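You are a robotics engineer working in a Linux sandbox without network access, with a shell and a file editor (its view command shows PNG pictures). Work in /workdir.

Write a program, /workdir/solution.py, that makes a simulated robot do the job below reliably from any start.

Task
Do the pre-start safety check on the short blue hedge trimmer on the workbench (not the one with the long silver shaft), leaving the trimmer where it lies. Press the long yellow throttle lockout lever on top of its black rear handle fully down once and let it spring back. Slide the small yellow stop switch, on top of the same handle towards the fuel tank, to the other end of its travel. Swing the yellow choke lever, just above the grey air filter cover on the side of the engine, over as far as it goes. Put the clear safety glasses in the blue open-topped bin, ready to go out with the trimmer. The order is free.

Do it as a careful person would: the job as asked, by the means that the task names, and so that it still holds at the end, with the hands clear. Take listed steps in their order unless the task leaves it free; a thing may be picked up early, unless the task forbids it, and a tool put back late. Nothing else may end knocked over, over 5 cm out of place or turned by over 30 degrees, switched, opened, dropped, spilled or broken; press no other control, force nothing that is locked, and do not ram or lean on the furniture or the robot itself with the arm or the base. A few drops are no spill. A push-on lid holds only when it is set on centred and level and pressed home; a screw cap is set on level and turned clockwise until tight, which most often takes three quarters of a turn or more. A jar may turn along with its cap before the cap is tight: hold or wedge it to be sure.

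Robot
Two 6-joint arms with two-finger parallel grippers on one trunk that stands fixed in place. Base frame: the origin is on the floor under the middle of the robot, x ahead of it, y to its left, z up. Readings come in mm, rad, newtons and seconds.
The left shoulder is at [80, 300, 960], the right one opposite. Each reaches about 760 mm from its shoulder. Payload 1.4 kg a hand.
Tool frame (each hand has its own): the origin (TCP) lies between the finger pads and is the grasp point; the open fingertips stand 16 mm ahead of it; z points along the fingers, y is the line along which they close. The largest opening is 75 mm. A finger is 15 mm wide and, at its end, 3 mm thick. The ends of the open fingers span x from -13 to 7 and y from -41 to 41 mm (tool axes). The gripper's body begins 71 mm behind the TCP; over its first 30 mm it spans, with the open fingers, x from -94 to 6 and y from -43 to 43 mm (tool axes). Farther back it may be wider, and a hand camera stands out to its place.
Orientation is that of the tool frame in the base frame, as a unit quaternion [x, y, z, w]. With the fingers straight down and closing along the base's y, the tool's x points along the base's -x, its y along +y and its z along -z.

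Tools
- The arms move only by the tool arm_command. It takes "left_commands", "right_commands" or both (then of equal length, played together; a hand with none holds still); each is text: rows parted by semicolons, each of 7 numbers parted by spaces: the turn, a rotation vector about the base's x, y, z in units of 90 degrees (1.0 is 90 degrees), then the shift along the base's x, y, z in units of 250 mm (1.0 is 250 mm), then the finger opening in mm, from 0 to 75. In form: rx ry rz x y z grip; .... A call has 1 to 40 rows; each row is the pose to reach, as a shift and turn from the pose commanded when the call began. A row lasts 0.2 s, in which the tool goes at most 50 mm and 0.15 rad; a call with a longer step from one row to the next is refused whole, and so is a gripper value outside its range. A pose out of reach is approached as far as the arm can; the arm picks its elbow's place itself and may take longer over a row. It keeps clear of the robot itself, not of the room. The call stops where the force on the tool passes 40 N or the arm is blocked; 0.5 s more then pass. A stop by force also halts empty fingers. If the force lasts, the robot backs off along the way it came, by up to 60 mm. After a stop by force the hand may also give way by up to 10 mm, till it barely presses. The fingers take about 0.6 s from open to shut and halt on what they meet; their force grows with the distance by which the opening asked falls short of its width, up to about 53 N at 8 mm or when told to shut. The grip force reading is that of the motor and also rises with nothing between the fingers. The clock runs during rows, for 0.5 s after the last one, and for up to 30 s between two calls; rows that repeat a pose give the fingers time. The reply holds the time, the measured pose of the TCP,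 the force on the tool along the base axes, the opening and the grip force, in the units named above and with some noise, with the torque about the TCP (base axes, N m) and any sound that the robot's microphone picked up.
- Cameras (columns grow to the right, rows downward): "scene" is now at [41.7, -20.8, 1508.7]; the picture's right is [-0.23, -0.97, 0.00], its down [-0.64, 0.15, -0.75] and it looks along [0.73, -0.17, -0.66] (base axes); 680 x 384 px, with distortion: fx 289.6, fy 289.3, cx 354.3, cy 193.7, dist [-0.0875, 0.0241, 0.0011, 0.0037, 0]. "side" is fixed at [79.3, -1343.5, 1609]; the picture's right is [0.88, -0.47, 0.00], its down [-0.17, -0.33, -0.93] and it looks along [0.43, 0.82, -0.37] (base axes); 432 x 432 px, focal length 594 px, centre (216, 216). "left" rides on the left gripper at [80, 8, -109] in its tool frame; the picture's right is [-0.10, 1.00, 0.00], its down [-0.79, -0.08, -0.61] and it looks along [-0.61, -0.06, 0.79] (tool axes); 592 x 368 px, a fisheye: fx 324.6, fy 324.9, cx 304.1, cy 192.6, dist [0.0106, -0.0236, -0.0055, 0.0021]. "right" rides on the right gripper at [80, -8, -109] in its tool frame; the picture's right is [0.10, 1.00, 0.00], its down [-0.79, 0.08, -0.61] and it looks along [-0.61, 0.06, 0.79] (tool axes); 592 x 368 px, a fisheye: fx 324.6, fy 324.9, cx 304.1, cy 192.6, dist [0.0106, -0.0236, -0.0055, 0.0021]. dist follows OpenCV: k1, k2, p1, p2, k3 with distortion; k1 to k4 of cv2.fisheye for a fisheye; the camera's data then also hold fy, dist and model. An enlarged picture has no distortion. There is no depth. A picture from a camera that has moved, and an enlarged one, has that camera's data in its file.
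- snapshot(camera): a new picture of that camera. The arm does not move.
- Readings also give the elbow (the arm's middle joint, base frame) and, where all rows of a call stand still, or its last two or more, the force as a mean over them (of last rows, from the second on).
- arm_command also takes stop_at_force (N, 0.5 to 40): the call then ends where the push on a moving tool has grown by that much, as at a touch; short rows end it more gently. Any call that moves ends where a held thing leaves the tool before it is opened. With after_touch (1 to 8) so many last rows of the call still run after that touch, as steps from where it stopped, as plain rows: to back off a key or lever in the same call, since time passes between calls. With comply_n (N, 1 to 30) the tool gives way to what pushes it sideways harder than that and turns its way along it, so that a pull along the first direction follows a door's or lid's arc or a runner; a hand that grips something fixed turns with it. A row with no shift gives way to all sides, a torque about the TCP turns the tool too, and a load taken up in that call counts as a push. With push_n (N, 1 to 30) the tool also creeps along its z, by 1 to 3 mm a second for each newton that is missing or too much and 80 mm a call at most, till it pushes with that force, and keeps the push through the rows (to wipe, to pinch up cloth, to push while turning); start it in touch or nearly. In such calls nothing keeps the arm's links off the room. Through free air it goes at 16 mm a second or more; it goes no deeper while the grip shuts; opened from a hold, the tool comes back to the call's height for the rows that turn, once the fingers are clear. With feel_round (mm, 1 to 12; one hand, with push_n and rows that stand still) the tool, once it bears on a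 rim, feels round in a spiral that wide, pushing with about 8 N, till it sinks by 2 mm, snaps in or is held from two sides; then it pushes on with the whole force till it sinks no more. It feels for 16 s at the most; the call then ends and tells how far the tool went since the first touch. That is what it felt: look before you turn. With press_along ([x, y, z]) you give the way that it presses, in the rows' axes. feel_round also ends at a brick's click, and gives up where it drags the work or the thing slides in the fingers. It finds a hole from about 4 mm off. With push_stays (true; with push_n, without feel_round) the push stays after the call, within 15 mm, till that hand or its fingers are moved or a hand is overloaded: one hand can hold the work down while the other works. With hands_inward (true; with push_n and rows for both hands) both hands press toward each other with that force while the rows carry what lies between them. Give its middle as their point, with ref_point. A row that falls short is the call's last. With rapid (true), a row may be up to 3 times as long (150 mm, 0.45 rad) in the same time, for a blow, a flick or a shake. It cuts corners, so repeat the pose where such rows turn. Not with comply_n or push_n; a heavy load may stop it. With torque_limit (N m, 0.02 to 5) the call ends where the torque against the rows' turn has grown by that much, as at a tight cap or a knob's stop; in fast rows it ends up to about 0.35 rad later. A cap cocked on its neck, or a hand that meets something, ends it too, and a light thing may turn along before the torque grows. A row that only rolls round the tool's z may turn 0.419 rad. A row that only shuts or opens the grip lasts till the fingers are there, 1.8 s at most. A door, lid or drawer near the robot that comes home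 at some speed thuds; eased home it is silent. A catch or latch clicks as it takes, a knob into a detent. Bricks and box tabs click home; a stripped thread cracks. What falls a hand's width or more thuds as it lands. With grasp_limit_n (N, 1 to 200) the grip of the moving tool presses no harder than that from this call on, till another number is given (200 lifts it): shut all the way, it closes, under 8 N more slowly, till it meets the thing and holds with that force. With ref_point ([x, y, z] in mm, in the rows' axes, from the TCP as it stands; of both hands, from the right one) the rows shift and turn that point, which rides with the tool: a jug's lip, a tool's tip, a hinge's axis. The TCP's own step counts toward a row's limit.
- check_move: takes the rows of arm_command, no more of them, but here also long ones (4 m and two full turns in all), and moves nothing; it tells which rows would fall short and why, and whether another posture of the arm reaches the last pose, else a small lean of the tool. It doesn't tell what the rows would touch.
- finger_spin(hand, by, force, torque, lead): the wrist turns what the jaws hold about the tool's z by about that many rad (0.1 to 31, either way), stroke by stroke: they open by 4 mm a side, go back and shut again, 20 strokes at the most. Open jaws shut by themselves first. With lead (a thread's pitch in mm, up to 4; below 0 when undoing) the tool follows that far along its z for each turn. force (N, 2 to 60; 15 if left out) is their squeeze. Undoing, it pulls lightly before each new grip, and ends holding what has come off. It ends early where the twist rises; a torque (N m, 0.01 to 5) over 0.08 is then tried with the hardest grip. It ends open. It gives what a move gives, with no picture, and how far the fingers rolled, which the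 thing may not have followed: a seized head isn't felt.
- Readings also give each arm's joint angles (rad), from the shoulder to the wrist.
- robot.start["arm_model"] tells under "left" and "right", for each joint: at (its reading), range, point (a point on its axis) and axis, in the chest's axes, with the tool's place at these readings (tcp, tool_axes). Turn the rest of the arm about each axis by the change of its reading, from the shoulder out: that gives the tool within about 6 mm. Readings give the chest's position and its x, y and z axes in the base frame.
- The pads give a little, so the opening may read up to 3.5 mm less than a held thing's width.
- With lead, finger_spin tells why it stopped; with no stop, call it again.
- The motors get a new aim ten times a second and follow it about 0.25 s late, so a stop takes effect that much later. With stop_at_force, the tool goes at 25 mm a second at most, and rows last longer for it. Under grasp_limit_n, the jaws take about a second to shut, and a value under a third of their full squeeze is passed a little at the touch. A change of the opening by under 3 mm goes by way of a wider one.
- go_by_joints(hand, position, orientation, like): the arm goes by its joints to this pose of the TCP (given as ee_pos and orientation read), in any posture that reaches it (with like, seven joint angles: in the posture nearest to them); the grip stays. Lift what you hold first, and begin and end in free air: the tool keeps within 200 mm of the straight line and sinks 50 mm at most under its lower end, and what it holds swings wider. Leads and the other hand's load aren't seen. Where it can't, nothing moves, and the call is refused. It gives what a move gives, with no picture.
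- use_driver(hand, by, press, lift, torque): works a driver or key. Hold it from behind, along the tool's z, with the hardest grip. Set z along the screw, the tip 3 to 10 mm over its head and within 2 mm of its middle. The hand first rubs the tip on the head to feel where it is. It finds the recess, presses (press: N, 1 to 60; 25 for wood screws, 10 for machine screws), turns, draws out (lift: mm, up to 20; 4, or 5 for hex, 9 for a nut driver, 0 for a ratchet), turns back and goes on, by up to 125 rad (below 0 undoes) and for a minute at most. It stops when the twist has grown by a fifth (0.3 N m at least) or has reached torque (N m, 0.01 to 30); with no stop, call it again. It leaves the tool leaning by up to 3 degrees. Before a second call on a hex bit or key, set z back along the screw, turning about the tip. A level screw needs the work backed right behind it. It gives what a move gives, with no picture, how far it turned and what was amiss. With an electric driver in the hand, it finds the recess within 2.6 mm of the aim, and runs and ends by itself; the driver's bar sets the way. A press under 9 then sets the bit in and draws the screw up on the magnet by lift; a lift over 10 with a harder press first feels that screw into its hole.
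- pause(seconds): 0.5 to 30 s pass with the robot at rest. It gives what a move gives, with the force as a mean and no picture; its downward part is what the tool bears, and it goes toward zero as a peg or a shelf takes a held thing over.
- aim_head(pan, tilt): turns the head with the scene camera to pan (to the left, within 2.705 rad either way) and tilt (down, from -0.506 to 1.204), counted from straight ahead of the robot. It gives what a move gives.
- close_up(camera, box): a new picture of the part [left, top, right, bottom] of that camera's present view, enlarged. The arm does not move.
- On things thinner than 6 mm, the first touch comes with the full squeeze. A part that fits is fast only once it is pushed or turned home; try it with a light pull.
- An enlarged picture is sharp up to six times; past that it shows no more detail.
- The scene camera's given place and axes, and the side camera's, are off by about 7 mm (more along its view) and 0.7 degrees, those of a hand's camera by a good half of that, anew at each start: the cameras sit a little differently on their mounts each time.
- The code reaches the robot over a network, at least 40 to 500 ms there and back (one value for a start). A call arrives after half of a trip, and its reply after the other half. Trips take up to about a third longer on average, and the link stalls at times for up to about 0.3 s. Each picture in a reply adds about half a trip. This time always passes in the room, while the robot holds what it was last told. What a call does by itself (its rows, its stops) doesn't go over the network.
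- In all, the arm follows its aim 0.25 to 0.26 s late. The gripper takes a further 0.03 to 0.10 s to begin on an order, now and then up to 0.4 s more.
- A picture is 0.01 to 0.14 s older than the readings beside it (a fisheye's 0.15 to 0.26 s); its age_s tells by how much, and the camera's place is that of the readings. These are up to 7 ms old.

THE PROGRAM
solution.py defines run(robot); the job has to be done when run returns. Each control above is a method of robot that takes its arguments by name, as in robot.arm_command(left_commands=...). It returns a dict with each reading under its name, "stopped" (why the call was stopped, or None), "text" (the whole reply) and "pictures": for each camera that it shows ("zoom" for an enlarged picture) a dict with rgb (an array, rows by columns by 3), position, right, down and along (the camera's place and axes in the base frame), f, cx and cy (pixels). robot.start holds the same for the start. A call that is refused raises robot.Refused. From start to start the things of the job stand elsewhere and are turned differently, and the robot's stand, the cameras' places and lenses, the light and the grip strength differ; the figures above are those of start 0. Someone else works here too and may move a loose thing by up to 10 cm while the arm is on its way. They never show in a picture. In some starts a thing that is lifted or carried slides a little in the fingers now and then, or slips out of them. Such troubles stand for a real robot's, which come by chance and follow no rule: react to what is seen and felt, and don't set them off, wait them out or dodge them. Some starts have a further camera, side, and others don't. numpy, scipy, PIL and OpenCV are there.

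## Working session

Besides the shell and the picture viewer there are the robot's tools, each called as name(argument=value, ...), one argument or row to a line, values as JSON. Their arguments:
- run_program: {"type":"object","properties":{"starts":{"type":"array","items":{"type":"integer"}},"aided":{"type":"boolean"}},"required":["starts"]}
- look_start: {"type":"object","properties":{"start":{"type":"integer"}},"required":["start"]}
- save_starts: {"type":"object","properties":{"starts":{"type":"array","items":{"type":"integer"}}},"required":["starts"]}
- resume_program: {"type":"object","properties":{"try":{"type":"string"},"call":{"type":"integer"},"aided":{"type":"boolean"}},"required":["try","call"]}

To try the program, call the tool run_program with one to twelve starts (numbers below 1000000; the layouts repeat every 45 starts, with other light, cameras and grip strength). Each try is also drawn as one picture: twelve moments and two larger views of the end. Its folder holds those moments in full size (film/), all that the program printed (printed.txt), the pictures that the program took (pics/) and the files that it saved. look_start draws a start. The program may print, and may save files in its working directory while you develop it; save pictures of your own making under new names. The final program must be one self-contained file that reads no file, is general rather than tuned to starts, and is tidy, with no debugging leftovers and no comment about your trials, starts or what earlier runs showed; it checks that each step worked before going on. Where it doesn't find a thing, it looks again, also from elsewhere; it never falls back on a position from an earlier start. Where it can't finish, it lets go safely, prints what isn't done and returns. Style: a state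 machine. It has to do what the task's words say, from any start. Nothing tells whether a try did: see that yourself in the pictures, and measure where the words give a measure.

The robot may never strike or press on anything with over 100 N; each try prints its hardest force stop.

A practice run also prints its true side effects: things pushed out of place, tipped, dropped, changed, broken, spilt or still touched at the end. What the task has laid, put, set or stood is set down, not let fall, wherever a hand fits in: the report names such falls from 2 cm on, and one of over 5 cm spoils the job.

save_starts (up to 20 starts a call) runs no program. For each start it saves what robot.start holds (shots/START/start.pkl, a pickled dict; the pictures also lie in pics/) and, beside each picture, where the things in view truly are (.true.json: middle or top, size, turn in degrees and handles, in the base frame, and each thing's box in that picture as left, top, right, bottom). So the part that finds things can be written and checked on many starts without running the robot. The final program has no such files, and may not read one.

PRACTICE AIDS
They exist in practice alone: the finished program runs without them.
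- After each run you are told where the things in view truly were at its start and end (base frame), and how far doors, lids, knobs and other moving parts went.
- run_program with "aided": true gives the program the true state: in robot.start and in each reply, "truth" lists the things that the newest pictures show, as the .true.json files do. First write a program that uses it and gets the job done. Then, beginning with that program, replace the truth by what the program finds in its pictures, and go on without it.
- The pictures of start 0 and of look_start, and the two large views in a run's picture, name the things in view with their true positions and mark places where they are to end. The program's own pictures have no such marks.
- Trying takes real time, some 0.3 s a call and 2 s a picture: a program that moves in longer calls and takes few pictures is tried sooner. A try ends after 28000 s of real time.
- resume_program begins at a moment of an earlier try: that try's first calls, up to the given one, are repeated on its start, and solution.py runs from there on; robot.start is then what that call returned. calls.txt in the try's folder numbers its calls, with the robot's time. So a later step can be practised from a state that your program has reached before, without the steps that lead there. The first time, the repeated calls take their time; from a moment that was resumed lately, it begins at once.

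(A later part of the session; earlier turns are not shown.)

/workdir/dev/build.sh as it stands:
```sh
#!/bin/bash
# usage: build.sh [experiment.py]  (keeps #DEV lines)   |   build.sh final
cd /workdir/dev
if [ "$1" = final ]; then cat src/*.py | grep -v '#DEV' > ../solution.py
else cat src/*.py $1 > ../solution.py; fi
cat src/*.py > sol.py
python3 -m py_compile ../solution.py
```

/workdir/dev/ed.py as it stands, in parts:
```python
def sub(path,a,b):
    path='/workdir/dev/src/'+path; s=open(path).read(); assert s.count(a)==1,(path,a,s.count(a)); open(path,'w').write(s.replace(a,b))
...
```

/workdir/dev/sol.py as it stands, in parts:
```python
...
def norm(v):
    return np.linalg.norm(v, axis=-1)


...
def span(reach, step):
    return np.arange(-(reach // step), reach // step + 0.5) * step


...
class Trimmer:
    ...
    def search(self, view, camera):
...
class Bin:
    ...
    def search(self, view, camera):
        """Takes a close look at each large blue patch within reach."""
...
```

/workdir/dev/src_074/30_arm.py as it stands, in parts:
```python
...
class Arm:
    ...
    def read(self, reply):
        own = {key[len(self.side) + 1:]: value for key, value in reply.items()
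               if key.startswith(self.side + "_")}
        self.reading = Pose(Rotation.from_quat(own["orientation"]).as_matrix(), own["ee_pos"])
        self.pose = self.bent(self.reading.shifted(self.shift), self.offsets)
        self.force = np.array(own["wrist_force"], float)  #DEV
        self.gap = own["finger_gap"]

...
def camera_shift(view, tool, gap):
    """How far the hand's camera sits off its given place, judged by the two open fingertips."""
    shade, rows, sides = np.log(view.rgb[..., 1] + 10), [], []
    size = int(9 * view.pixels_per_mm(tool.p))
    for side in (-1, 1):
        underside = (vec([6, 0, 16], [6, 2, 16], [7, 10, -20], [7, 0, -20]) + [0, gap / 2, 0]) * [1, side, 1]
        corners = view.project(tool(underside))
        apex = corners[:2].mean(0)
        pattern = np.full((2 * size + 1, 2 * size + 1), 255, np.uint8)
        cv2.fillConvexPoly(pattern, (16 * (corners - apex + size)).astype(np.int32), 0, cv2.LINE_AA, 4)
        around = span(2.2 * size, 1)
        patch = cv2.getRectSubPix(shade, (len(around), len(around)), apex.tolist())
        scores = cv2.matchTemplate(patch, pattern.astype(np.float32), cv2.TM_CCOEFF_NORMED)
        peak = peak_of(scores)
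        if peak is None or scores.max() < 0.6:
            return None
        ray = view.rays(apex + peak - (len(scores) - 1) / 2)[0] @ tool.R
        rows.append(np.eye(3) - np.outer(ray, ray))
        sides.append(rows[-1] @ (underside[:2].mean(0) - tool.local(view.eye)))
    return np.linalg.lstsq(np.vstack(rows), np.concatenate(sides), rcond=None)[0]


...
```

```bash
cd /workdir/dev; python3 - <<'E'
from ed import *
sub('30_arm.py','around = span(2.2 * size, 1)','around = span(3 * size, 1)')
E
cd ../runs; python3 - <<'E'
import glob,re,numpy as np,collections
O=[];S=[];J=[]
for f in sorted(glob.glob('0[5-7]*_start*/notes.txt')):
    L=open(f).read().split('\n')
    for i,l in enumerate(L):
        if l.startswith('correct'):
            x=[float(x) for x in re.findall(r'-?\d+\.?\d*',l)]; O.append(np.linalg.norm(x[:3])); S.append(np.linalg.norm(x[3:]))
            m=re.search(r' t (\d+)/(\d+) j=(\d+)/',L[i-1])
            if m: J.append((int(m[3]),int(m[1]),round(int(m[1])/int(m[2]),2)))
print(len(O),np.sort(O)[-6:].round(1),np.sort(S)[-6:].round()); J=np.array(J); print(np.sort(J[:,0])[-8:],np.sort(J[:,1])[:8],np.sort(J[:,2])[:8])
c=collections.Counter(); per=collections.Counter()
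for f in sorted(glob.glob('06[6-9]*_start*/printed.txt')+glob.glob('07*_start*/printed.txt')):
    t=[l[:70] for l in open(f) if l.startswith('Trouble')]
    per[len(t)]+=1
    for l in set(t): c[l.strip()]+=1
print(per); [print(n,l) for l,n in c.most_common()]
E
cd ../dev; ./nt.sh '079_start738' 22;  ./nt.sh '079_start742' 40
```

```text
138 [7.  7.1 7.1 7.2 7.4 7.9] [35. 37. 38. 38. 48. 52.]
[30. 30. 31. 31. 33. 33. 39. 44.] [51. 51. 54. 54. 55. 56. 57. 59.] [0.74 0.76 0.79 0.79 0.8  0.8  0.8  0.8 ]
Counter({0: 71, 1: 14, 8: 1})
9 Trouble: the glasses could not be recognised from the hand.
2 Trouble: the hand could not be lined up with the glasses.
1 Trouble: the trimmer could not be recognised from the hand.
1 Trouble: the right arm was stopped: stopped in row 6 (right hand): the
1 Trouble: the hand could not be lined up with the trimmer.
1 Trouble: the right camera does not show the fingertips.
== /workdir/runs/079_start738
TASK glasses 1|edge -152.0 0.3|correct right [-6.7 1. -4.1] [-51. 8. -2.]|pinch False 7 212|direct 27 350 2000 x=-1 dip=42 lean=0 back=0 -> fall=6 low=2 tilt=13 roll=7 clear=8 q=[22 58 38 40 36 38]|plan 0 27 22 x=-1 dip=42 lean=10 back=-10 -> fall=6 low=2 tilt=13 roll=7 clear=8 q=[22 58 38 40 36 38]| L5 g 0.86 j=41/2 tip=[ 13 -10 108]| L6 g 0.31 LOST j=8/5 tip=[ 3 -16 40]|TROUBLE the glasses could not be recognised from the hand|TASK glasses 2|edge -152.0 0.3|correct right [ 0.9 -0.3 -0.8] [4. 7. 4.]|pinch False 5 100|direct 12 362 2000 x=-18 dip=49 lean=0 back=0 -> fall=9 low=2 tilt=18 roll=10 clear=13 q=[20 57 38 40 32 41]|plan 0 12 6 x=-18 dip=49 lean=10 back=-10 -> fall=9 low=2 tilt=18 roll=10 clear=13 q=[20 57 38 40 32 41]| L12 g 0.82 j=6/2 tip=[ 2 -20 78]| L13 g 0.81 j=6/0 tip=[ -6 -17 48]| L14 g 0.76 j=2/0 tip=[-23 -16 17]|gap 4.1|way out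 [ 12. -42. 0.] -4.0 23.0 39.0 25.0| L15 g held 0.56/0.56 j=1/5 tip=[-24 -16 18]| view 596 -1.01 0.99 [ 11. 18. 60. 56. 20. -29.]|
== /workdir/runs/079_start742
TASK glasses 1|edge -220.0 0.25|correct right [-3. -1.4 1. ] [-4. -8. -1.]|pinch False 6 55|direct 9 1187 1370 x=28 dip=61 lean=0 back=-0 -> fall=2 low=2 tilt=12 roll=-12 clear=9 q=[-32 43 51 71 -27 -78]|plan 0 9 8 x=28 dip=61 lean=10 back=-10 -> fall=2 low=2 tilt=12 roll=-12 clear=9 q=[-32 43 51 71 -27 -78]| L5 g 0.88 j=34/9 tip=[-20 -21 80]| L6 g 0.17 LOST j=9/1 tip=[ 16 -11 47]|TROUBLE the glasses could not be recognised from the hand|TASK glasses 2|edge -224.0 0.24|correct right [ 0.4 -0. 0.3] [2. 0. 3.]|pinch False 0 5|direct 1 1088 1414 x=-1 dip=60 lean=0 back=0 -> fall=1 low=2 tilt=7 roll=-6 clear=10 q=[-38 39 58 68 -28 -71]|plan 0 1 1 x=-1 dip=60 lean=0 back=0 -> fall=1 low=2 tilt=7 roll=-6 clear=10 q=[-38 39 58 68 -28 -71]| L12 g 0.86 j=6/2 tip=[-20 -28 85]| L13 g 0.86 j=4/2 tip=[ -6 -16 46]| L14 g 0.85 j=1/1 tip=[ 2 -18 17]|gap 3.7|way out [0. 0. 0.] 30.0 30.0 57.0 57.0| L15 g held 0.82/0.82 j=4/1 tip=[ 4 -18 15]| view 651 -0.79 0.95 [-19. -2. 76. 70. -7. 12.]| L17 b 0.98/0.95/1 j=9/0 tip=[-170 54 202]| L18 g held 0.76/0.76 j=1/1 tip=[ 4 -17 14]|re 0 f1|hover 195 elbow 55.0 54.0 [ 0. -0. -3.]| L19 g held 0.87/0.87 j=2/0 tip=[ 3 -17 16]| L21 b 0.84/0.63/1 j=5/0 tip=[ -1 -5 198]|re 0 f1|hover 145 elbow 55.0 56.0 [-2. 1. 3.]| L22 g held 0.89/0.89 j=0/0 tip=[ 3 -17 16]| L24 b 0.82/0.67/0 j=0/0 tip=[ 6 -15 164]|re 0 f-1|hover 95 elbow 56.0 56.0 [1. 0. 1.]| L25 g held 0.84/0.84 j=1/1 tip=[ 3 -16 16]| L27 b 0.89/0.60/0 j=1/0 tip=[ 15 -12 113]|re 0 f-0|hover 45 elbow 55.0 55.0 [-1. -1. -1.]| L28 g held 0.84/0.84 j=0/0 tip=[ 3 -16 16]| L30 b 0.95/0.53/3 j=8/0 tip=[ 23 -19 63]|
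```

```bash
cd /workdir/dev; sed -n 125,250p src/35_find.py; cat lg.py
```

```text
        """Its pose in a picture from the head, near an earlier one; None if it is not recognised there."""
        pose, overlap, share = self.fit(view, before, 100, span(24, 12))
        near, matched = self.steadied(view, pose, before, before(BIN_MIDDLE), (8, 1.5))
        pose = standing(view, near if matched > 0.8 else pose, BIN_MIDDLE)
        log(self, view, pose, f"watch {overlap:.2f}/{share:.2f} d={norm(pose(BIN_INSIDE) - before(BIN_INSIDE)).max():.0f}", overlap > 0.7 and share > 0.55)  #DEV
        return pose if overlap > 0.7 and share > 0.55 else None

    def track(self, view, slack):
        """Allows for the camera being off by about `slack` (mm, degrees), not for the bin having been moved."""
        before, rate, fits = self.pose, bin_overlap(view, self.pose(BIN_MIDDLE), 230), []
        guesses = [before.shifted(shift) for shift in slack[0] * grid_of(span(3, 1), span(3, 1), span(1, 1))]
        for pose in [before, *sorted(guesses, key=rate)[-3:]]:
            for reaches in ((20, 12, 7), (10, 5, 3)):
                pose = refine(view, pose, bin_cues, reaches, view.eye, (10, 1))[0]
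            pose = self.steadied(view, pose, before, view.eye, slack)[0]
            cues, change = bin_cues(view, pose, 4), pose @ before.inverse()
            share = share_seen(view, pose, bin_outline(view, pose)[0], cues[np.abs(misfit(view, pose, cues)) < 2])
            jump = vec(norm(change(view.eye) - view.eye), np.degrees(norm(rotvec_of(change.R)))) / slack
            fits.append((pose, rate(pose), share, jump @ jump))
        pose, overlap, share, jump = max(fits, key=lambda fit: fit[1] + 0.2 * fit[2] - fit[3] / 200)
        found = overlap > 0.7 and share > 0.45 and jump < 40
        log(self, view, pose, f"{overlap:.2f}/{share:.2f}/{jump:.0f}", found, reach=4 * slack[0])  #DEV
        if found:
            self.pose = pose
        return found

    def holds(self, point):
        return box_distance(self.pose.local(point), BIN_BLOCK) < 0

    def floor_seen(self, *eyes):
        """How much of the space just over the floor can be seen from these places."""
        return 1 - behind_boxes(self.pose.local(eyes)[:, None], BIN_INSIDE, BIN_WALLS).all(0).mean()

    def shows_glasses(self, view):
        """Whether thin white lines show against the blue of the floor."""
        pixels, scale = grid_of(*map(np.arange, view.size)), view.pixels_per_mm(self.pose.p)
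        eye, rays = self.pose.local(view.eye), view.rays(pixels) @ self.pose.R
        ends = eye + rays * (eye[2] - 30) / np.maximum(-rays[:, 2:], 1e-3)
        inside = (np.abs(ends[:, :2]) < [66, 108]).all(1) & view.shows(pixels)
        inside[inside] = ~behind_boxes(eye, ends[inside], BIN_WALLS + [-3, 3, -3, 3, 0, 3])
        white = (ridges(view, scale)[0] > 3) & (blueness(view.rgb) < 0.3)
        note("  pale", round(white.T.ravel()[inside].sum() / scale ** 2), round(self.floor_seen(view.eye), 2))  #DEV
        return white.T.ravel()[inside].sum() > 60 * scale ** 2


class Glasses:
    name, boxes = "glasses", vec([-73, 73, -21, 34, 0, 44])

    def __init__(self, trimmer):
        self.trimmer = trimmer
        self.forget()

    def forget(self):
        self.pose, self.likeness = None, 0.52

    @staticmethod
    def fit(view, guesses, shifts, yaws, slack):
        """Searches round each guess and fits the likeliest; returns the best pose and the share that agrees."""
        scale = np.median([view.pixels_per_mm(guess(GLASSES_MIDDLE)) for guess in guesses])
        images = ridges(view, scale)
        soft, sharp, fits = glasses_marks(images, 4 * scale), glasses_marks(images, 1.5 * scale), []
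        matches = [best_match(view, soft, guess, shifts, yaws) for guess in guesses]
        for pose, _ in sorted(matches, key=lambda match: -match[1])[:8]:
            nudges = grid_of(span(7, 1.4), span(7, 1.4), [0]) @ view.facing(pose.p)
            pose = best_match(view, sharp, pose, nudges, span(6, 2))[0]
            fits.append(fit_glasses(view, images, pose, pose(GLASSES_MIDDLE), slack))
        return max(fits, key=lambda fit: fit[1])

    def search(self, view, camera):
        places = grid_of(span(1100, 90), span(1100, 90), [BENCH_Z])
        places = places[(view.pixels_per_mm(places) > 0.6) & view.shows(view.project(places + GLASSES_MIDDLE), -30)]
        for rest in RESTS if len(places) else ():
            pose, share = self.fit(view, [resting(rest, place) for place in places],
                                   grid_of(span(45, 6), span(45, 6), [0]), range(0, 360, 8), (8, 2))
            log(self, view, pose, f"{share:.2f} rest {rest}", share > 0.45)  #DEV
            if share > 0.45 and self.confirm(camera, pose(GLASSES_MIDDLE)):
                return True
        return False

    def confirm(self, camera, place):
        """Takes a close look at the place, for the glasses lying in any way, and keeps the best match so far."""
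        view = camera.zoom(place, 300)
        pose, share = self.fit(view, [resting(rest, place).turned(turn("z", yaw), place) for rest in RESTS
                                      for yaw in range(0, 360, 30)],
                               grid_of(span(36, 4), span(36, 4), [0]), span(12, 6), (8, 3))
        log(self, view, pose, f"{share:.2f} up {pose.R[2].round(2)} hid {self.trimmer.hides(view.eye, pose(GLASSES)):.1f}", share > 0.63)  #DEV
        if self.trimmer.hides(view.eye, pose(GLASSES)) > 0.6:
            return False
        if share > self.likeness:
            self.pose, self.likeness = grounded(view, pose, GLASSES), share
        return share > 0.63

    def track(self, view, target, reach=0):
        """Fits them where they are expected, searches within the reach, and tries starts all round if that is poor.

        From very near, no fit is good enough to go by; a fair one where they are expected shows that they are there."""
        images, axes = ridges(view, view.pixels_per_mm(self.pose.p)), view.facing(self.pose(GLASSES_MIDDLE))
        fits = [fit_glasses(view, images, self.pose, self.pose(target), (4, 2))]
        if reach:
            fits.append(self.fit(view, [self.pose.shifted(depth * axes[2]) for depth in span(reach, 10)],
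                                 grid_of(span(reach, 3), span(reach, 3), [0]) @ axes, span(8, 4), (10, 4)))
        if max(share for _, share in fits) < 0.75:
            fits += [fit_glasses(view, images, self.pose.shifted(shift), self.pose(target), (4, 1.5))
                     for shift in grid_of(span(14, 7), span(14, 7), [0]) @ axes]
        pose, share = max(fits, key=lambda fit: fit[1])
        log(self, view, pose, f"{share:.2f}", share > 0.55, target=target, reach=reach)  #DEV
        if share > 0.55:
            self.pose = pose
        return share > 0.55 or (fits[0][1] > 0.3 and norm(self.pose(GLASSES_LINES) - view.eye).min() < 110)

    def track_held(self, view, tool):
        """Follows the glasses in the fingers; the farther they seem to have slid or swung, the plainer it must be."""
        def trust(fit):
            return fit[1] - np.interp(norm(fit[0](GLASSES) - self.pose(GLASSES)).max(), [8, 25], [0, 0.25])

        swung = [self.pose.turned(rotation(np.radians(angle) * tool.R[:, 1]), tool.p) for angle in span(70, 7)]
        slid = grid_of(span(18, 3), span(3, 3), span(18, 3)) @ tool.R.T
        near = fit_glasses(view, ridges(view, view.pixels_per_mm(self.pose.p)), self.pose, tool.p, (4, 2))
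        best = max(near, self.fit(view, swung, slid, (0,), (8, 6)), key=trust)
        log(self, view, best[0], f"held {best[1]:.2f}/{trust(best):.2f}", trust(best) > 0.52)  #DEV
        if trust(best) > 0.52:
            self.pose = best[0]
from ov import *
import pickle,sys
def load(run):
    L=[]
    import glob
    for path in sorted(glob.glob(f'/workdir/runs/{run}/log*.pkl')):
      with open(path,'rb') as f:
        while True:
            try: L.append(pickle.load(f))
            except EOFError: break
    if isinstance(L[0],list): L=L[0]
    for d in L:
        v=View.__new__(View); v.__dict__.update(d['view']); v.rgb,v.blind=[cv2.imdecode(a,-1) if a.ndim==1 else a for a in (v.rgb,v.blind)]; v.rgb=v.rgb.astype(np.float32); d['v']=v; d['P']=Pose(*d['pose']); d['T']=d['tool'] and Pose(*d['tool'])
        d['tr']={t['name'].replace('short hedge trimmer ',''):t for t in d.get('truth') or [] if isinstance(t,dict)}
    return L
def picture(d,k=1,P=None):
    v=d['v']; P=P or d['P']; n=d.get('name','trimmer')
    if n=='trimmer': im=draw(v,P,None,d['states'],k=k)
    elif n=='bin': im=draw(v,P,bin_cues(v,P,4),k=k,extra=[(P(bin_outline(v,P)[0]),(255,0,0))])
    else: im=draw(v,P,k=k,extra=[(P(f[0]),(255,0,0)) for f in glasses_features(v,P)])
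    b=cv2.resize(v.blind,None,fx=k,fy=k); im[cv2.morphologyEx(b,cv2.MORPH_GRADIENT,np.ones((2,2)))>0]=(0,255,255)
    return im[::-1,::-1].copy() if v.fisheye else im
if __name__=='__main__':
    L=load(sys.argv[1]); ims=[]
    for i in map(int,sys.argv[2:]):
        im=picture(L[i]); cv2.putText(im,str(i),(5,20),0,.7,(255,255,0),2); ims.append(im)
    sheet(ims,3)
```

```bash
cd /workdir/dev; ./build.sh; rm -rf src_080; cp -r src src_080
```

```text
(no output)
```

run_program(
  starts=[743,764,788,809,833,854,878,899],
)

```text
start 743: the program ran to its end; ended at 359 s after 164 calls; force stops 0; side effects: none; picture: runs/080_start743/film.png
truly, at the start (base frame, mm): short hedge trimmer throttle lockout lever middle [740.0, 298.0, 1046.0], turned to -0.0 degrees (shut 0.0, open 9.0); short hedge trimmer stop switch middle [740.0, 239.0, 1065.0], slid to -0.0 (shut 0.0, open 11.0); short hedge trimmer choke lever middle [678.0, 27.0, 1065.0], turned to 0.0 degrees (shut 0.0, open 45.0); safety glasses middle [552.0, -105.0, 941.0], turned 73.0 degrees; parts bin middle [773.0, -396.0, 982.0], turned 109.0 degrees; safety glasses left temple middle [522.0, -100.0, 947.0], turned to -0.0 degrees (shut 0.0, open 88.0); safety glasses right temple middle [531.0, -94.0, 947.0], turned to 0.0 degrees (shut 0.0, open 88.0); short hedge trimmer throttle trigger middle [740.0, 260.0, 1012.0], turned to -0.0 degrees (shut 0.0, open 22.0); short hedge trimmer primer bulb middle [682.0, 86.0, 995.0], slid to -0.0 (shut 0.0, open 6.0); short hedge trimmer filter cover knob middle [636.0, 33.0, 1023.0], turned to 0.0 degrees (shut 0.0, open 90.0); short hedge trimmer air filter cover middle [651.0, 33.0, 1024.0], turned to 0.0 degrees (shut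 0.0, open 100.0); short hedge trimmer fuel cap middle [740.0, 158.0, 1062.0], turned -90.0 degrees; short hedge trimmer starter handle middle [695.0, 123.0, 1123.0], slid to -0.0 (shut 0.0, open 450.0); short hedge trimmer spark plug boot middle [705.0, -42.0, 1036.0], turned to -0.0 degrees (shut 0.0, open 38.0); short hedge trimmer middle [742.0, 114.0, 1024.0], turned -90.0 degrees
truly, at the end (base frame, mm): short hedge trimmer throttle lockout lever middle [740.0, 298.0, 1046.0], turned to -0.0 degrees (shut 0.0, open 9.0); short hedge trimmer stop switch middle [740.0, 228.0, 1067.0], slid to 11.0 (shut 0.0, open 11.0); short hedge trimmer choke lever middle [670.0, 34.0, 1065.0], turned to 45.0 degrees (shut 0.0, open 45.0); safety glasses middle [776.0, -419.0, 944.0], turned 12.0 degrees; parts bin middle [773.0, -396.0, 982.0], turned 109.0 degrees
truly, parts that move: short hedge trimmer throttle lockout lever turns from 0 (shut) to 9 (open) degrees: -0 at the start, -0 to 8.9 on the way, -0 at the end; short hedge trimmer stop switch slides from 0 (shut) to 11 (open) mm: -0 at the start, -0 to 11 on the way, 11 at the end; short hedge trimmer choke lever turns from 0 (shut) to 45 (open) degrees: 0 at the start, 0 to 45 on the way, 45 at the end; safety glasses left temple turns from 0 (shut) to 88 (open) degrees: -0 at the start, -0 to 2.2 on the way, -0 at the end; safety glasses right temple turns from 0 (shut) to 88 (open) degrees: 0 at the start, 0 to 0.3 on the way, -0 at the end; short hedge trimmer throttle trigger turns from 0 (shut) to 22 (open) degrees: -0 at the start, -0 to -0 on the way, -0 at the end; short hedge trimmer primer bulb slides from 0 (shut) to 6 (open) mm: -0 at the start, -0 to -0 on the way, -0 at the end; short hedge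 trimmer filter cover knob turns from 0 (shut) to 90 (open) degrees: 0 at the start, 0 to 0 on the way, 0 at the end
Trouble: the glasses could not be recognised from the hand.
The whole job is done.

start 764: the program ran to its end; ended at 264 s after 133 calls; force stops 0; side effects: safety glasses was let fall 5 cm into its place; picture: runs/080_start764/film.png
truly, at the start (base frame, mm): short hedge trimmer throttle lockout lever middle [733.0, 320.0, 1046.0], turned to -0.0 degrees (shut 0.0, open 9.0); short hedge trimmer choke lever middle [671.0, 49.0, 1065.0], turned to 0.0 degrees (shut 0.0, open 45.0); safety glasses middle [711.0, -202.0, 941.0], turned -169.0 degrees; parts bin middle [716.0, -388.0, 982.0], turned 6.0 degrees; safety glasses right temple middle [712.0, -226.0, 947.0], turned to -0.0 degrees (shut 0.0, open 88.0); safety glasses left temple middle [722.0, -231.0, 947.0], turned to -0.0 degrees (shut 0.0, open 88.0); short hedge trimmer primer bulb middle [675.0, 108.0, 995.0], slid to -0.0 (shut 0.0, open 6.0); short hedge trimmer throttle trigger middle [733.0, 282.0, 1012.0], turned to -0.0 degrees (shut 0.0, open 22.0); short hedge trimmer filter cover knob middle [629.0, 55.0, 1023.0], turned to 0.0 degrees (shut 0.0, open 90.0); short hedge trimmer air filter cover middle [644.0, 55.0, 1024.0], turned to 0.0 degrees (shut 0.0, open 100.0); short hedge trimmer fuel cap middle [733.0, 180.0, 1062.0], turned -90.0 degrees; short hedge trimmer starter handle middle [688.0, 145.0, 1123.0], slid to -0.0 (shut 0.0, open 450.0); short hedge trimmer middle [735.0, 136.0, 1024.0], turned -90.0 degrees; short hedge trimmer spark plug boot middle [698.0, -20.0, 1036.0], turned to -0.0 degrees (shut 0.0, open 38.0)
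truly, at the end (base frame, mm): short hedge trimmer throttle lockout lever middle [733.0, 320.0, 1046.0], turned to -0.0 degrees (shut 0.0, open 9.0); short hedge trimmer stop switch middle [733.0, 250.0, 1067.0], slid to 11.0 (shut 0.0, open 11.0); short hedge trimmer choke lever middle [663.0, 56.0, 1065.0], turned to 45.0 degrees (shut 0.0, open 45.0); safety glasses middle [739.0, -348.0, 945.0], turned 137.0 degrees; parts bin middle [717.0, -388.0, 982.0], turned 7.0 degrees
truly, parts that move: short hedge trimmer throttle lockout lever turns from 0 (shut) to 9 (open) degrees: -0 at the start, -0 to 9 on the way, -0 at the end; short hedge trimmer choke lever turns from 0 (shut) to 45 (open) degrees: 0 at the start, 0 to 45 on the way, 45 at the end; safety glasses right temple turns from 0 (shut) to 88 (open) degrees: -0 at the start, -0 to 0.1 on the way, 0 at the end; safety glasses left temple turns from 0 (shut) to 88 (open) degrees: -0 at the start, -0 to 0.2 on the way, 0.2 at the end; short hedge trimmer primer bulb slides from 0 (shut) to 6 (open) mm: -0 at the start, -0 to -0 on the way, -0 at the end; short hedge trimmer throttle trigger turns from 0 (shut) to 22 (open) degrees: -0 at the start, -0 to -0 on the way, -0 at the end; short hedge trimmer filter cover knob turns from 0 (shut) to 90 (open) degrees: 0 at the start, 0 to 0 on the way, 0 at the end; short hedge trimmer air filter cover turns from 0 (shut) to 100 (open) degrees: 0 at the start, 0 to 0.5 on the way, 0.5 at the end
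Trouble: the hand could not be lined up with the glasses.
The whole job is done.

start 788: the program ran to its end; ended at 281 s after 146 calls; force stops 0; side effects: safety glasses was let fall 5 cm into its place; picture: runs/080_start788/film.png
truly, at the start (base frame, mm): short hedge trimmer throttle lockout lever middle [740.0, 298.0, 1046.0], turned to -0.0 degrees (shut 0.0, open 9.0); short hedge trimmer stop switch middle [740.0, 239.0, 1065.0], slid to -0.0 (shut 0.0, open 11.0); short hedge trimmer choke lever middle [678.0, 27.0, 1065.0], turned to 0.0 degrees (shut 0.0, open 45.0); safety glasses middle [552.0, -105.0, 941.0], turned 73.0 degrees; parts bin middle [773.0, -396.0, 982.0], turned 109.0 degrees; safety glasses left temple middle [522.0, -100.0, 947.0], turned to -0.0 degrees (shut 0.0, open 88.0); safety glasses right temple middle [531.0, -94.0, 947.0], turned to 0.0 degrees (shut 0.0, open 88.0); short hedge trimmer throttle trigger middle [740.0, 260.0, 1012.0], turned to -0.0 degrees (shut 0.0, open 22.0); short hedge trimmer primer bulb middle [682.0, 86.0, 995.0], slid to -0.0 (shut 0.0, open 6.0); short hedge trimmer filter cover knob middle [636.0, 33.0, 1023.0], turned to 0.0 degrees (shut 0.0, open 90.0); short hedge trimmer air filter cover middle [651.0, 33.0, 1024.0], turned to 0.0 degrees (shut 0.0, open 100.0); short hedge trimmer fuel cap middle [740.0, 158.0, 1062.0], turned -90.0 degrees; short hedge trimmer starter handle middle [695.0, 123.0, 1123.0], slid to -0.0 (shut 0.0, open 450.0); short hedge trimmer spark plug boot middle [705.0, -42.0, 1036.0], turned to -0.0 degrees (shut 0.0, open 38.0); short hedge trimmer middle [742.0, 114.0, 1024.0], turned -90.0 degrees
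truly, at the end (base frame, mm): short hedge trimmer throttle lockout lever middle [740.0, 298.0, 1046.0], turned to -0.0 degrees (shut 0.0, open 9.0); short hedge trimmer stop switch middle [740.0, 228.0, 1067.0], slid to 11.0 (shut 0.0, open 11.0); short hedge trimmer choke lever middle [670.0, 34.0, 1065.0], turned to 45.0 degrees (shut 0.0, open 45.0); safety glasses middle [805.0, -383.0, 945.0], turned -134.0 degrees; parts bin middle [773.0, -396.0, 982.0], turned 109.0 degrees
truly, parts that move: short hedge trimmer throttle lockout lever turns from 0 (shut) to 9 (open) degrees: -0 at the start, -0 to 8.9 on the way, -0 at the end; short hedge trimmer stop switch slides from 0 (shut) to 11 (open) mm: -0 at the start, -0 to 11 on the way, 11 at the end; short hedge trimmer choke lever turns from 0 (shut) to 45 (open) degrees: 0 at the start, 0 to 45 on the way, 45 at the end; safety glasses left temple turns from 0 (shut) to 88 (open) degrees: -0 at the start, -0 to 1.6 on the way, -0 at the end; safety glasses right temple turns from 0 (shut) to 88 (open) degrees: 0 at the start, 0 to 2 on the way, -0 at the end; short hedge trimmer throttle trigger turns from 0 (shut) to 22 (open) degrees: -0 at the start, -0 to -0 on the way, -0 at the end; short hedge trimmer primer bulb slides from 0 (shut) to 6 (open) mm: -0 at the start, -0 to -0 on the way, -0 at the end; short hedge trimmer filter cover knob turns from 0 (shut) to 90 (open) degrees: 0 at the start, 0 to 0 on the way, 0 at the end
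The whole job is done.

start 809: the program ran to its end; ended at 346 s after 181 calls; force stops 0; side effects: none; picture: runs/080_start809/film.png
truly, at the start (base frame, mm): short hedge trimmer throttle lockout lever middle [733.0, 320.0, 1046.0], turned to -0.0 degrees (shut 0.0, open 9.0); short hedge trimmer choke lever middle [671.0, 49.0, 1065.0], turned to 0.0 degrees (shut 0.0, open 45.0); safety glasses middle [711.0, -202.0, 941.0], turned -169.0 degrees; parts bin middle [716.0, -388.0, 982.0], turned 6.0 degrees; safety glasses right temple middle [712.0, -226.0, 947.0], turned to -0.0 degrees (shut 0.0, open 88.0); safety glasses left temple middle [722.0, -231.0, 947.0], turned to -0.0 degrees (shut 0.0, open 88.0); short hedge trimmer primer bulb middle [675.0, 108.0, 995.0], slid to -0.0 (shut 0.0, open 6.0); short hedge trimmer throttle trigger middle [733.0, 282.0, 1012.0], turned to -0.0 degrees (shut 0.0, open 22.0); short hedge trimmer filter cover knob middle [629.0, 55.0, 1023.0], turned to 0.0 degrees (shut 0.0, open 90.0); short hedge trimmer air filter cover middle [644.0, 55.0, 1024.0], turned to 0.0 degrees (shut 0.0, open 100.0); short hedge trimmer fuel cap middle [733.0, 180.0, 1062.0], turned -90.0 degrees; short hedge trimmer starter handle middle [688.0, 145.0, 1123.0], slid to -0.0 (shut 0.0, open 450.0); short hedge trimmer middle [735.0, 136.0, 1024.0], turned -90.0 degrees; short hedge trimmer spark plug boot middle [698.0, -20.0, 1036.0], turned to -0.0 degrees (shut 0.0, open 38.0)
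truly, at the end (base frame, mm): short hedge trimmer throttle lockout lever middle [733.0, 320.0, 1046.0], turned to -0.0 degrees (shut 0.0, open 9.0); short hedge trimmer stop switch middle [733.0, 250.0, 1067.0], slid to 11.0 (shut 0.0, open 11.0); short hedge trimmer choke lever middle [663.0, 56.0, 1065.0], turned to 45.0 degrees (shut 0.0, open 45.0); safety glasses middle [746.0, -393.0, 945.0], turned -84.0 degrees; parts bin middle [716.0, -388.0, 982.0], turned 6.0 degrees
truly, parts that move: short hedge trimmer throttle lockout lever turns from 0 (shut) to 9 (open) degrees: -0 at the start, -0 to 9 on the way, -0 at the end; short hedge trimmer choke lever turns from 0 (shut) to 45 (open) degrees: 0 at the start, 0 to 45 on the way, 45 at the end; safety glasses right temple turns from 0 (shut) to 88 (open) degrees: -0 at the start, -0 to 1 on the way, 0.2 at the end; safety glasses left temple turns from 0 (shut) to 88 (open) degrees: -0 at the start, -0 to 0.4 on the way, -0 at the end; short hedge trimmer primer bulb slides from 0 (shut) to 6 (open) mm: -0 at the start, -0 to -0 on the way, -0 at the end; short hedge trimmer throttle trigger turns from 0 (shut) to 22 (open) degrees: -0 at the start, -0 to -0 on the way, -0 at the end; short hedge trimmer filter cover knob turns from 0 (shut) to 90 (open) degrees: 0 at the start, 0 to 0 on the way, 0 at the end; short hedge trimmer air filter cover turns from 0 (shut) to 100 (open) degrees: 0 at the start, 0 to 0.2 on the way, 0.2 at the end
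The whole job is done.

start 833: the program ran to its end; ended at 338 s after 162 calls; force stops 0; side effects: none; picture: runs/080_start833/film.png
truly, at the start (base frame, mm): short hedge trimmer throttle lockout lever middle [740.0, 298.0, 1046.0], turned to -0.0 degrees (shut 0.0, open 9.0); short hedge trimmer stop switch middle [740.0, 239.0, 1065.0], slid to -0.0 (shut 0.0, open 11.0); short hedge trimmer choke lever middle [678.0, 27.0, 1065.0], turned to 0.0 degrees (shut 0.0, open 45.0); safety glasses middle [552.0, -105.0, 941.0], turned 73.0 degrees; parts bin middle [773.0, -396.0, 982.0], turned 109.0 degrees; safety glasses left temple middle [522.0, -100.0, 947.0], turned to -0.0 degrees (shut 0.0, open 88.0); safety glasses right temple middle [531.0, -94.0, 947.0], turned to 0.0 degrees (shut 0.0, open 88.0); short hedge trimmer throttle trigger middle [740.0, 260.0, 1012.0], turned to -0.0 degrees (shut 0.0, open 22.0); short hedge trimmer primer bulb middle [682.0, 86.0, 995.0], slid to -0.0 (shut 0.0, open 6.0); short hedge trimmer filter cover knob middle [636.0, 33.0, 1023.0], turned to 0.0 degrees (shut 0.0, open 90.0); short hedge trimmer air filter cover middle [651.0, 33.0, 1024.0], turned to 0.0 degrees (shut 0.0, open 100.0); short hedge trimmer fuel cap middle [740.0, 158.0, 1062.0], turned -90.0 degrees; short hedge trimmer starter handle middle [695.0, 123.0, 1123.0], slid to -0.0 (shut 0.0, open 450.0); short hedge trimmer spark plug boot middle [705.0, -42.0, 1036.0], turned to -0.0 degrees (shut 0.0, open 38.0); short hedge trimmer middle [742.0, 114.0, 1024.0], turned -90.0 degrees
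truly, at the end (base frame, mm): short hedge trimmer throttle lockout lever middle [740.0, 298.0, 1046.0], turned to -0.0 degrees (shut 0.0, open 9.0); short hedge trimmer stop switch middle [740.0, 228.0, 1067.0], slid to 11.0 (shut 0.0, open 11.0); short hedge trimmer choke lever middle [670.0, 34.0, 1065.0], turned to 45.0 degrees (shut 0.0, open 45.0); safety glasses middle [789.0, -366.0, 945.0], turned -145.0 degrees; parts bin middle [773.0, -396.0, 982.0], turned 109.0 degrees
truly, parts that move: short hedge trimmer throttle lockout lever turns from 0 (shut) to 9 (open) degrees: -0 at the start, -0 to 9 on the way, -0 at the end; short hedge trimmer stop switch slides from 0 (shut) to 11 (open) mm: -0 at the start, -0 to 11 on the way, 11 at the end; short hedge trimmer choke lever turns from 0 (shut) to 45 (open) degrees: 0 at the start, 0 to 45 on the way, 45 at the end; safety glasses left temple turns from 0 (shut) to 88 (open) degrees: -0 at the start, -0 to 1 on the way, 0 at the end; safety glasses right temple turns from 0 (shut) to 88 (open) degrees: 0 at the start, 0 to 0.6 on the way, 0 at the end; short hedge trimmer throttle trigger turns from 0 (shut) to 22 (open) degrees: -0 at the start, -0 to -0 on the way, -0 at the end; short hedge trimmer primer bulb slides from 0 (shut) to 6 (open) mm: -0 at the start, -0 to -0 on the way, -0 at the end; short hedge trimmer filter cover knob turns from 0 (shut) to 90 (open) degrees: 0 at the start, 0 to 0 on the way, 0 at the end
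Trouble: the glasses could not be recognised from the hand.
The whole job is done.

start 854: the program ran to its end; ended at 410 s after 195 calls; force stops 1, the hardest at 40 N; side effects: none; picture: runs/080_start854/film.png
truly, at the start (base frame, mm): short hedge trimmer throttle lockout lever middle [733.0, 320.0, 1046.0], turned to -0.0 degrees (shut 0.0, open 9.0); short hedge trimmer choke lever middle [671.0, 49.0, 1065.0], turned to 0.0 degrees (shut 0.0, open 45.0); safety glasses middle [711.0, -202.0, 941.0], turned -169.0 degrees; parts bin middle [716.0, -388.0, 982.0], turned 6.0 degrees; safety glasses right temple middle [712.0, -226.0, 947.0], turned to -0.0 degrees (shut 0.0, open 88.0); safety glasses left temple middle [722.0, -231.0, 947.0], turned to -0.0 degrees (shut 0.0, open 88.0); short hedge trimmer primer bulb middle [675.0, 108.0, 995.0], slid to -0.0 (shut 0.0, open 6.0); short hedge trimmer throttle trigger middle [733.0, 282.0, 1012.0], turned to -0.0 degrees (shut 0.0, open 22.0); short hedge trimmer filter cover knob middle [629.0, 55.0, 1023.0], turned to 0.0 degrees (shut 0.0, open 90.0); short hedge trimmer air filter cover middle [644.0, 55.0, 1024.0], turned to 0.0 degrees (shut 0.0, open 100.0); short hedge trimmer fuel cap middle [733.0, 180.0, 1062.0], turned -90.0 degrees; short hedge trimmer starter handle middle [688.0, 145.0, 1123.0], slid to -0.0 (shut 0.0, open 450.0); short hedge trimmer middle [735.0, 136.0, 1024.0], turned -90.0 degrees; short hedge trimmer spark plug boot middle [698.0, -20.0, 1036.0], turned to -0.0 degrees (shut 0.0, open 38.0)
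truly, at the end (base frame, mm): short hedge trimmer throttle lockout lever middle [733.0, 320.0, 1046.0], turned to -0.0 degrees (shut 0.0, open 9.0); short hedge trimmer stop switch middle [733.0, 250.0, 1067.0], slid to 11.0 (shut 0.0, open 11.0); short hedge trimmer choke lever middle [663.0, 56.0, 1065.0], turned to 45.0 degrees (shut 0.0, open 45.0); safety glasses middle [720.0, -405.0, 944.0], turned -56.0 degrees; parts bin middle [720.0, -388.0, 982.0], turned 7.0 degrees
truly, parts that move: short hedge trimmer throttle lockout lever turns from 0 (shut) to 9 (open) degrees: -0 at the start, -0 to 9 on the way, -0 at the end; short hedge trimmer choke lever turns from 0 (shut) to 45 (open) degrees: 0 at the start, 0 to 45 on the way, 45 at the end; safety glasses right temple turns from 0 (shut) to 88 (open) degrees: -0 at the start, -0 to 0.9 on the way, -0 at the end; safety glasses left temple turns from 0 (shut) to 88 (open) degrees: -0 at the start, -0 to 0.2 on the way, -0 at the end; short hedge trimmer primer bulb slides from 0 (shut) to 6 (open) mm: -0 at the start, -0 to -0 on the way, -0 at the end; short hedge trimmer throttle trigger turns from 0 (shut) to 22 (open) degrees: -0 at the start, -0 to -0 on the way, -0 at the end; short hedge trimmer filter cover knob turns from 0 (shut) to 90 (open) degrees: 0 at the start, 0 to 0 on the way, 0 at the end; short hedge trimmer air filter cover turns from 0 (shut) to 100 (open) degrees: 0 at the start, 0 to 0.3 on the way, 0.3 at the end
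Trouble: the right arm was stopped: stopped in row 3 (right hand): the force on the tool passed its limit at 40 N (the readings are from after the stop); the commanded pose is now the measured one.
The whole job is done.

start 878: the program ran to its end; ended at 374 s after 170 calls; force stops 0; side effects: none; picture: runs/080_start878/film.png
truly, at the start (base frame, mm): short hedge trimmer throttle lockout lever middle [740.0, 298.0, 1046.0], turned to -0.0 degrees (shut 0.0, open 9.0); short hedge trimmer stop switch middle [740.0, 239.0, 1065.0], slid to -0.0 (shut 0.0, open 11.0); short hedge trimmer choke lever middle [678.0, 27.0, 1065.0], turned to 0.0 degrees (shut 0.0, open 45.0); safety glasses middle [552.0, -105.0, 941.0], turned 73.0 degrees; parts bin middle [773.0, -396.0, 982.0], turned 109.0 degrees; safety glasses left temple middle [522.0, -100.0, 947.0], turned to -0.0 degrees (shut 0.0, open 88.0); safety glasses right temple middle [531.0, -94.0, 947.0], turned to 0.0 degrees (shut 0.0, open 88.0); short hedge trimmer throttle trigger middle [740.0, 260.0, 1012.0], turned to -0.0 degrees (shut 0.0, open 22.0); short hedge trimmer primer bulb middle [682.0, 86.0, 995.0], slid to -0.0 (shut 0.0, open 6.0); short hedge trimmer filter cover knob middle [636.0, 33.0, 1023.0], turned to 0.0 degrees (shut 0.0, open 90.0); short hedge trimmer air filter cover middle [651.0, 33.0, 1024.0], turned to 0.0 degrees (shut 0.0, open 100.0); short hedge trimmer fuel cap middle [740.0, 158.0, 1062.0], turned -90.0 degrees; short hedge trimmer starter handle middle [695.0, 123.0, 1123.0], slid to -0.0 (shut 0.0, open 450.0); short hedge trimmer spark plug boot middle [705.0, -42.0, 1036.0], turned to -0.0 degrees (shut 0.0, open 38.0); short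 hedge trimmer middle [742.0, 114.0, 1024.0], turned -90.0 degrees
truly, at the end (base frame, mm): short hedge trimmer throttle lockout lever middle [740.0, 298.0, 1046.0], turned to -0.0 degrees (shut 0.0, open 9.0); short hedge trimmer stop switch middle [740.0, 228.0, 1067.0], slid to 11.0 (shut 0.0, open 11.0); short hedge trimmer choke lever middle [670.0, 34.0, 1065.0], turned to 45.0 degrees (shut 0.0, open 45.0); safety glasses middle [773.0, -407.0, 944.0], turned -5.0 degrees; parts bin middle [773.0, -396.0, 982.0], turned 109.0 degrees
truly, parts that move: short hedge trimmer throttle lockout lever turns from 0 (shut) to 9 (open) degrees: -0 at the start, -0 to 9 on the way, -0 at the end; short hedge trimmer stop switch slides from 0 (shut) to 11 (open) mm: -0 at the start, -0 to 11 on the way, 11 at the end; short hedge trimmer choke lever turns from 0 (shut) to 45 (open) degrees: 0 at the start, 0 to 45 on the way, 45 at the end; safety glasses left temple turns from 0 (shut) to 88 (open) degrees: -0 at the start, -0 to 1.3 on the way, -0 at the end; safety glasses right temple turns from 0 (shut) to 88 (open) degrees: 0 at the start, 0 to 0.1 on the way, -0 at the end; short hedge trimmer throttle trigger turns from 0 (shut) to 22 (open) degrees: -0 at the start, -0 to -0 on the way, -0 at the end; short hedge trimmer primer bulb slides from 0 (shut) to 6 (open) mm: -0 at the start, -0 to -0 on the way, -0 at the end; short hedge trimmer filter cover knob turns from 0 (shut) to 90 (open) degrees: 0 at the start, 0 to 0 on the way, 0 at the end
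The whole job is done.

start 899: the program ran to its end; ended at 270 s after 156 calls; force stops 0; side effects: none; picture: runs/080_start899/film.png
truly, at the start (base frame, mm): short hedge trimmer throttle lockout lever middle [733.0, 320.0, 1046.0], turned to -0.0 degrees (shut 0.0, open 9.0); short hedge trimmer choke lever middle [671.0, 49.0, 1065.0], turned to 0.0 degrees (shut 0.0, open 45.0); safety glasses middle [711.0, -202.0, 941.0], turned -169.0 degrees; parts bin middle [716.0, -388.0, 982.0], turned 6.0 degrees; safety glasses right temple middle [712.0, -226.0, 947.0], turned to -0.0 degrees (shut 0.0, open 88.0); safety glasses left temple middle [722.0, -231.0, 947.0], turned to -0.0 degrees (shut 0.0, open 88.0); short hedge trimmer primer bulb middle [675.0, 108.0, 995.0], slid to -0.0 (shut 0.0, open 6.0); short hedge trimmer throttle trigger middle [733.0, 282.0, 1012.0], turned to -0.0 degrees (shut 0.0, open 22.0); short hedge trimmer filter cover knob middle [629.0, 55.0, 1023.0], turned to 0.0 degrees (shut 0.0, open 90.0); short hedge trimmer air filter cover middle [644.0, 55.0, 1024.0], turned to 0.0 degrees (shut 0.0, open 100.0); short hedge trimmer fuel cap middle [733.0, 180.0, 1062.0], turned -90.0 degrees; short hedge trimmer starter handle middle [688.0, 145.0, 1123.0], slid to -0.0 (shut 0.0, open 450.0); short hedge trimmer middle [735.0, 136.0, 1024.0], turned -90.0 degrees; short hedge trimmer spark plug boot middle [698.0, -20.0, 1036.0], turned to -0.0 degrees (shut 0.0, open 38.0)
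truly, at the end (base frame, mm): short hedge trimmer throttle lockout lever middle [733.0, 320.0, 1046.0], turned to -0.0 degrees (shut 0.0, open 9.0); short hedge trimmer stop switch middle [733.0, 250.0, 1067.0], slid to 11.0 (shut 0.0, open 11.0); short hedge trimmer choke lever middle [663.0, 56.0, 1065.0], turned to 45.0 degrees (shut 0.0, open 45.0); safety glasses middle [722.0, -418.0, 944.0], turned -76.0 degrees; parts bin middle [716.0, -388.0, 982.0], turned 6.0 degrees
truly, parts that move: short hedge trimmer throttle lockout lever turns from 0 (shut) to 9 (open) degrees: -0 at the start, -0 to 9 on the way, -0 at the end; short hedge trimmer choke lever turns from 0 (shut) to 45 (open) degrees: 0 at the start, 0 to 45 on the way, 45 at the end; safety glasses right temple turns from 0 (shut) to 88 (open) degrees: -0 at the start, -0 to 0.2 on the way, -0 at the end; safety glasses left temple turns from 0 (shut) to 88 (open) degrees: -0 at the start, -0 to 0.1 on the way, -0 at the end; short hedge trimmer primer bulb slides from 0 (shut) to 6 (open) mm: -0 at the start, -0 to -0 on the way, -0 at the end; short hedge trimmer throttle trigger turns from 0 (shut) to 22 (open) degrees: -0 at the start, -0 to -0 on the way, -0 at the end; short hedge trimmer filter cover knob turns from 0 (shut) to 90 (open) degrees: 0 at the start, 0 to 0 on the way, 0 at the end; short hedge trimmer air filter cover turns from 0 (shut) to 100 (open) degrees: 0 at the start, 0 to 0.1 on the way, 0 at the end
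The whole job is done.
```

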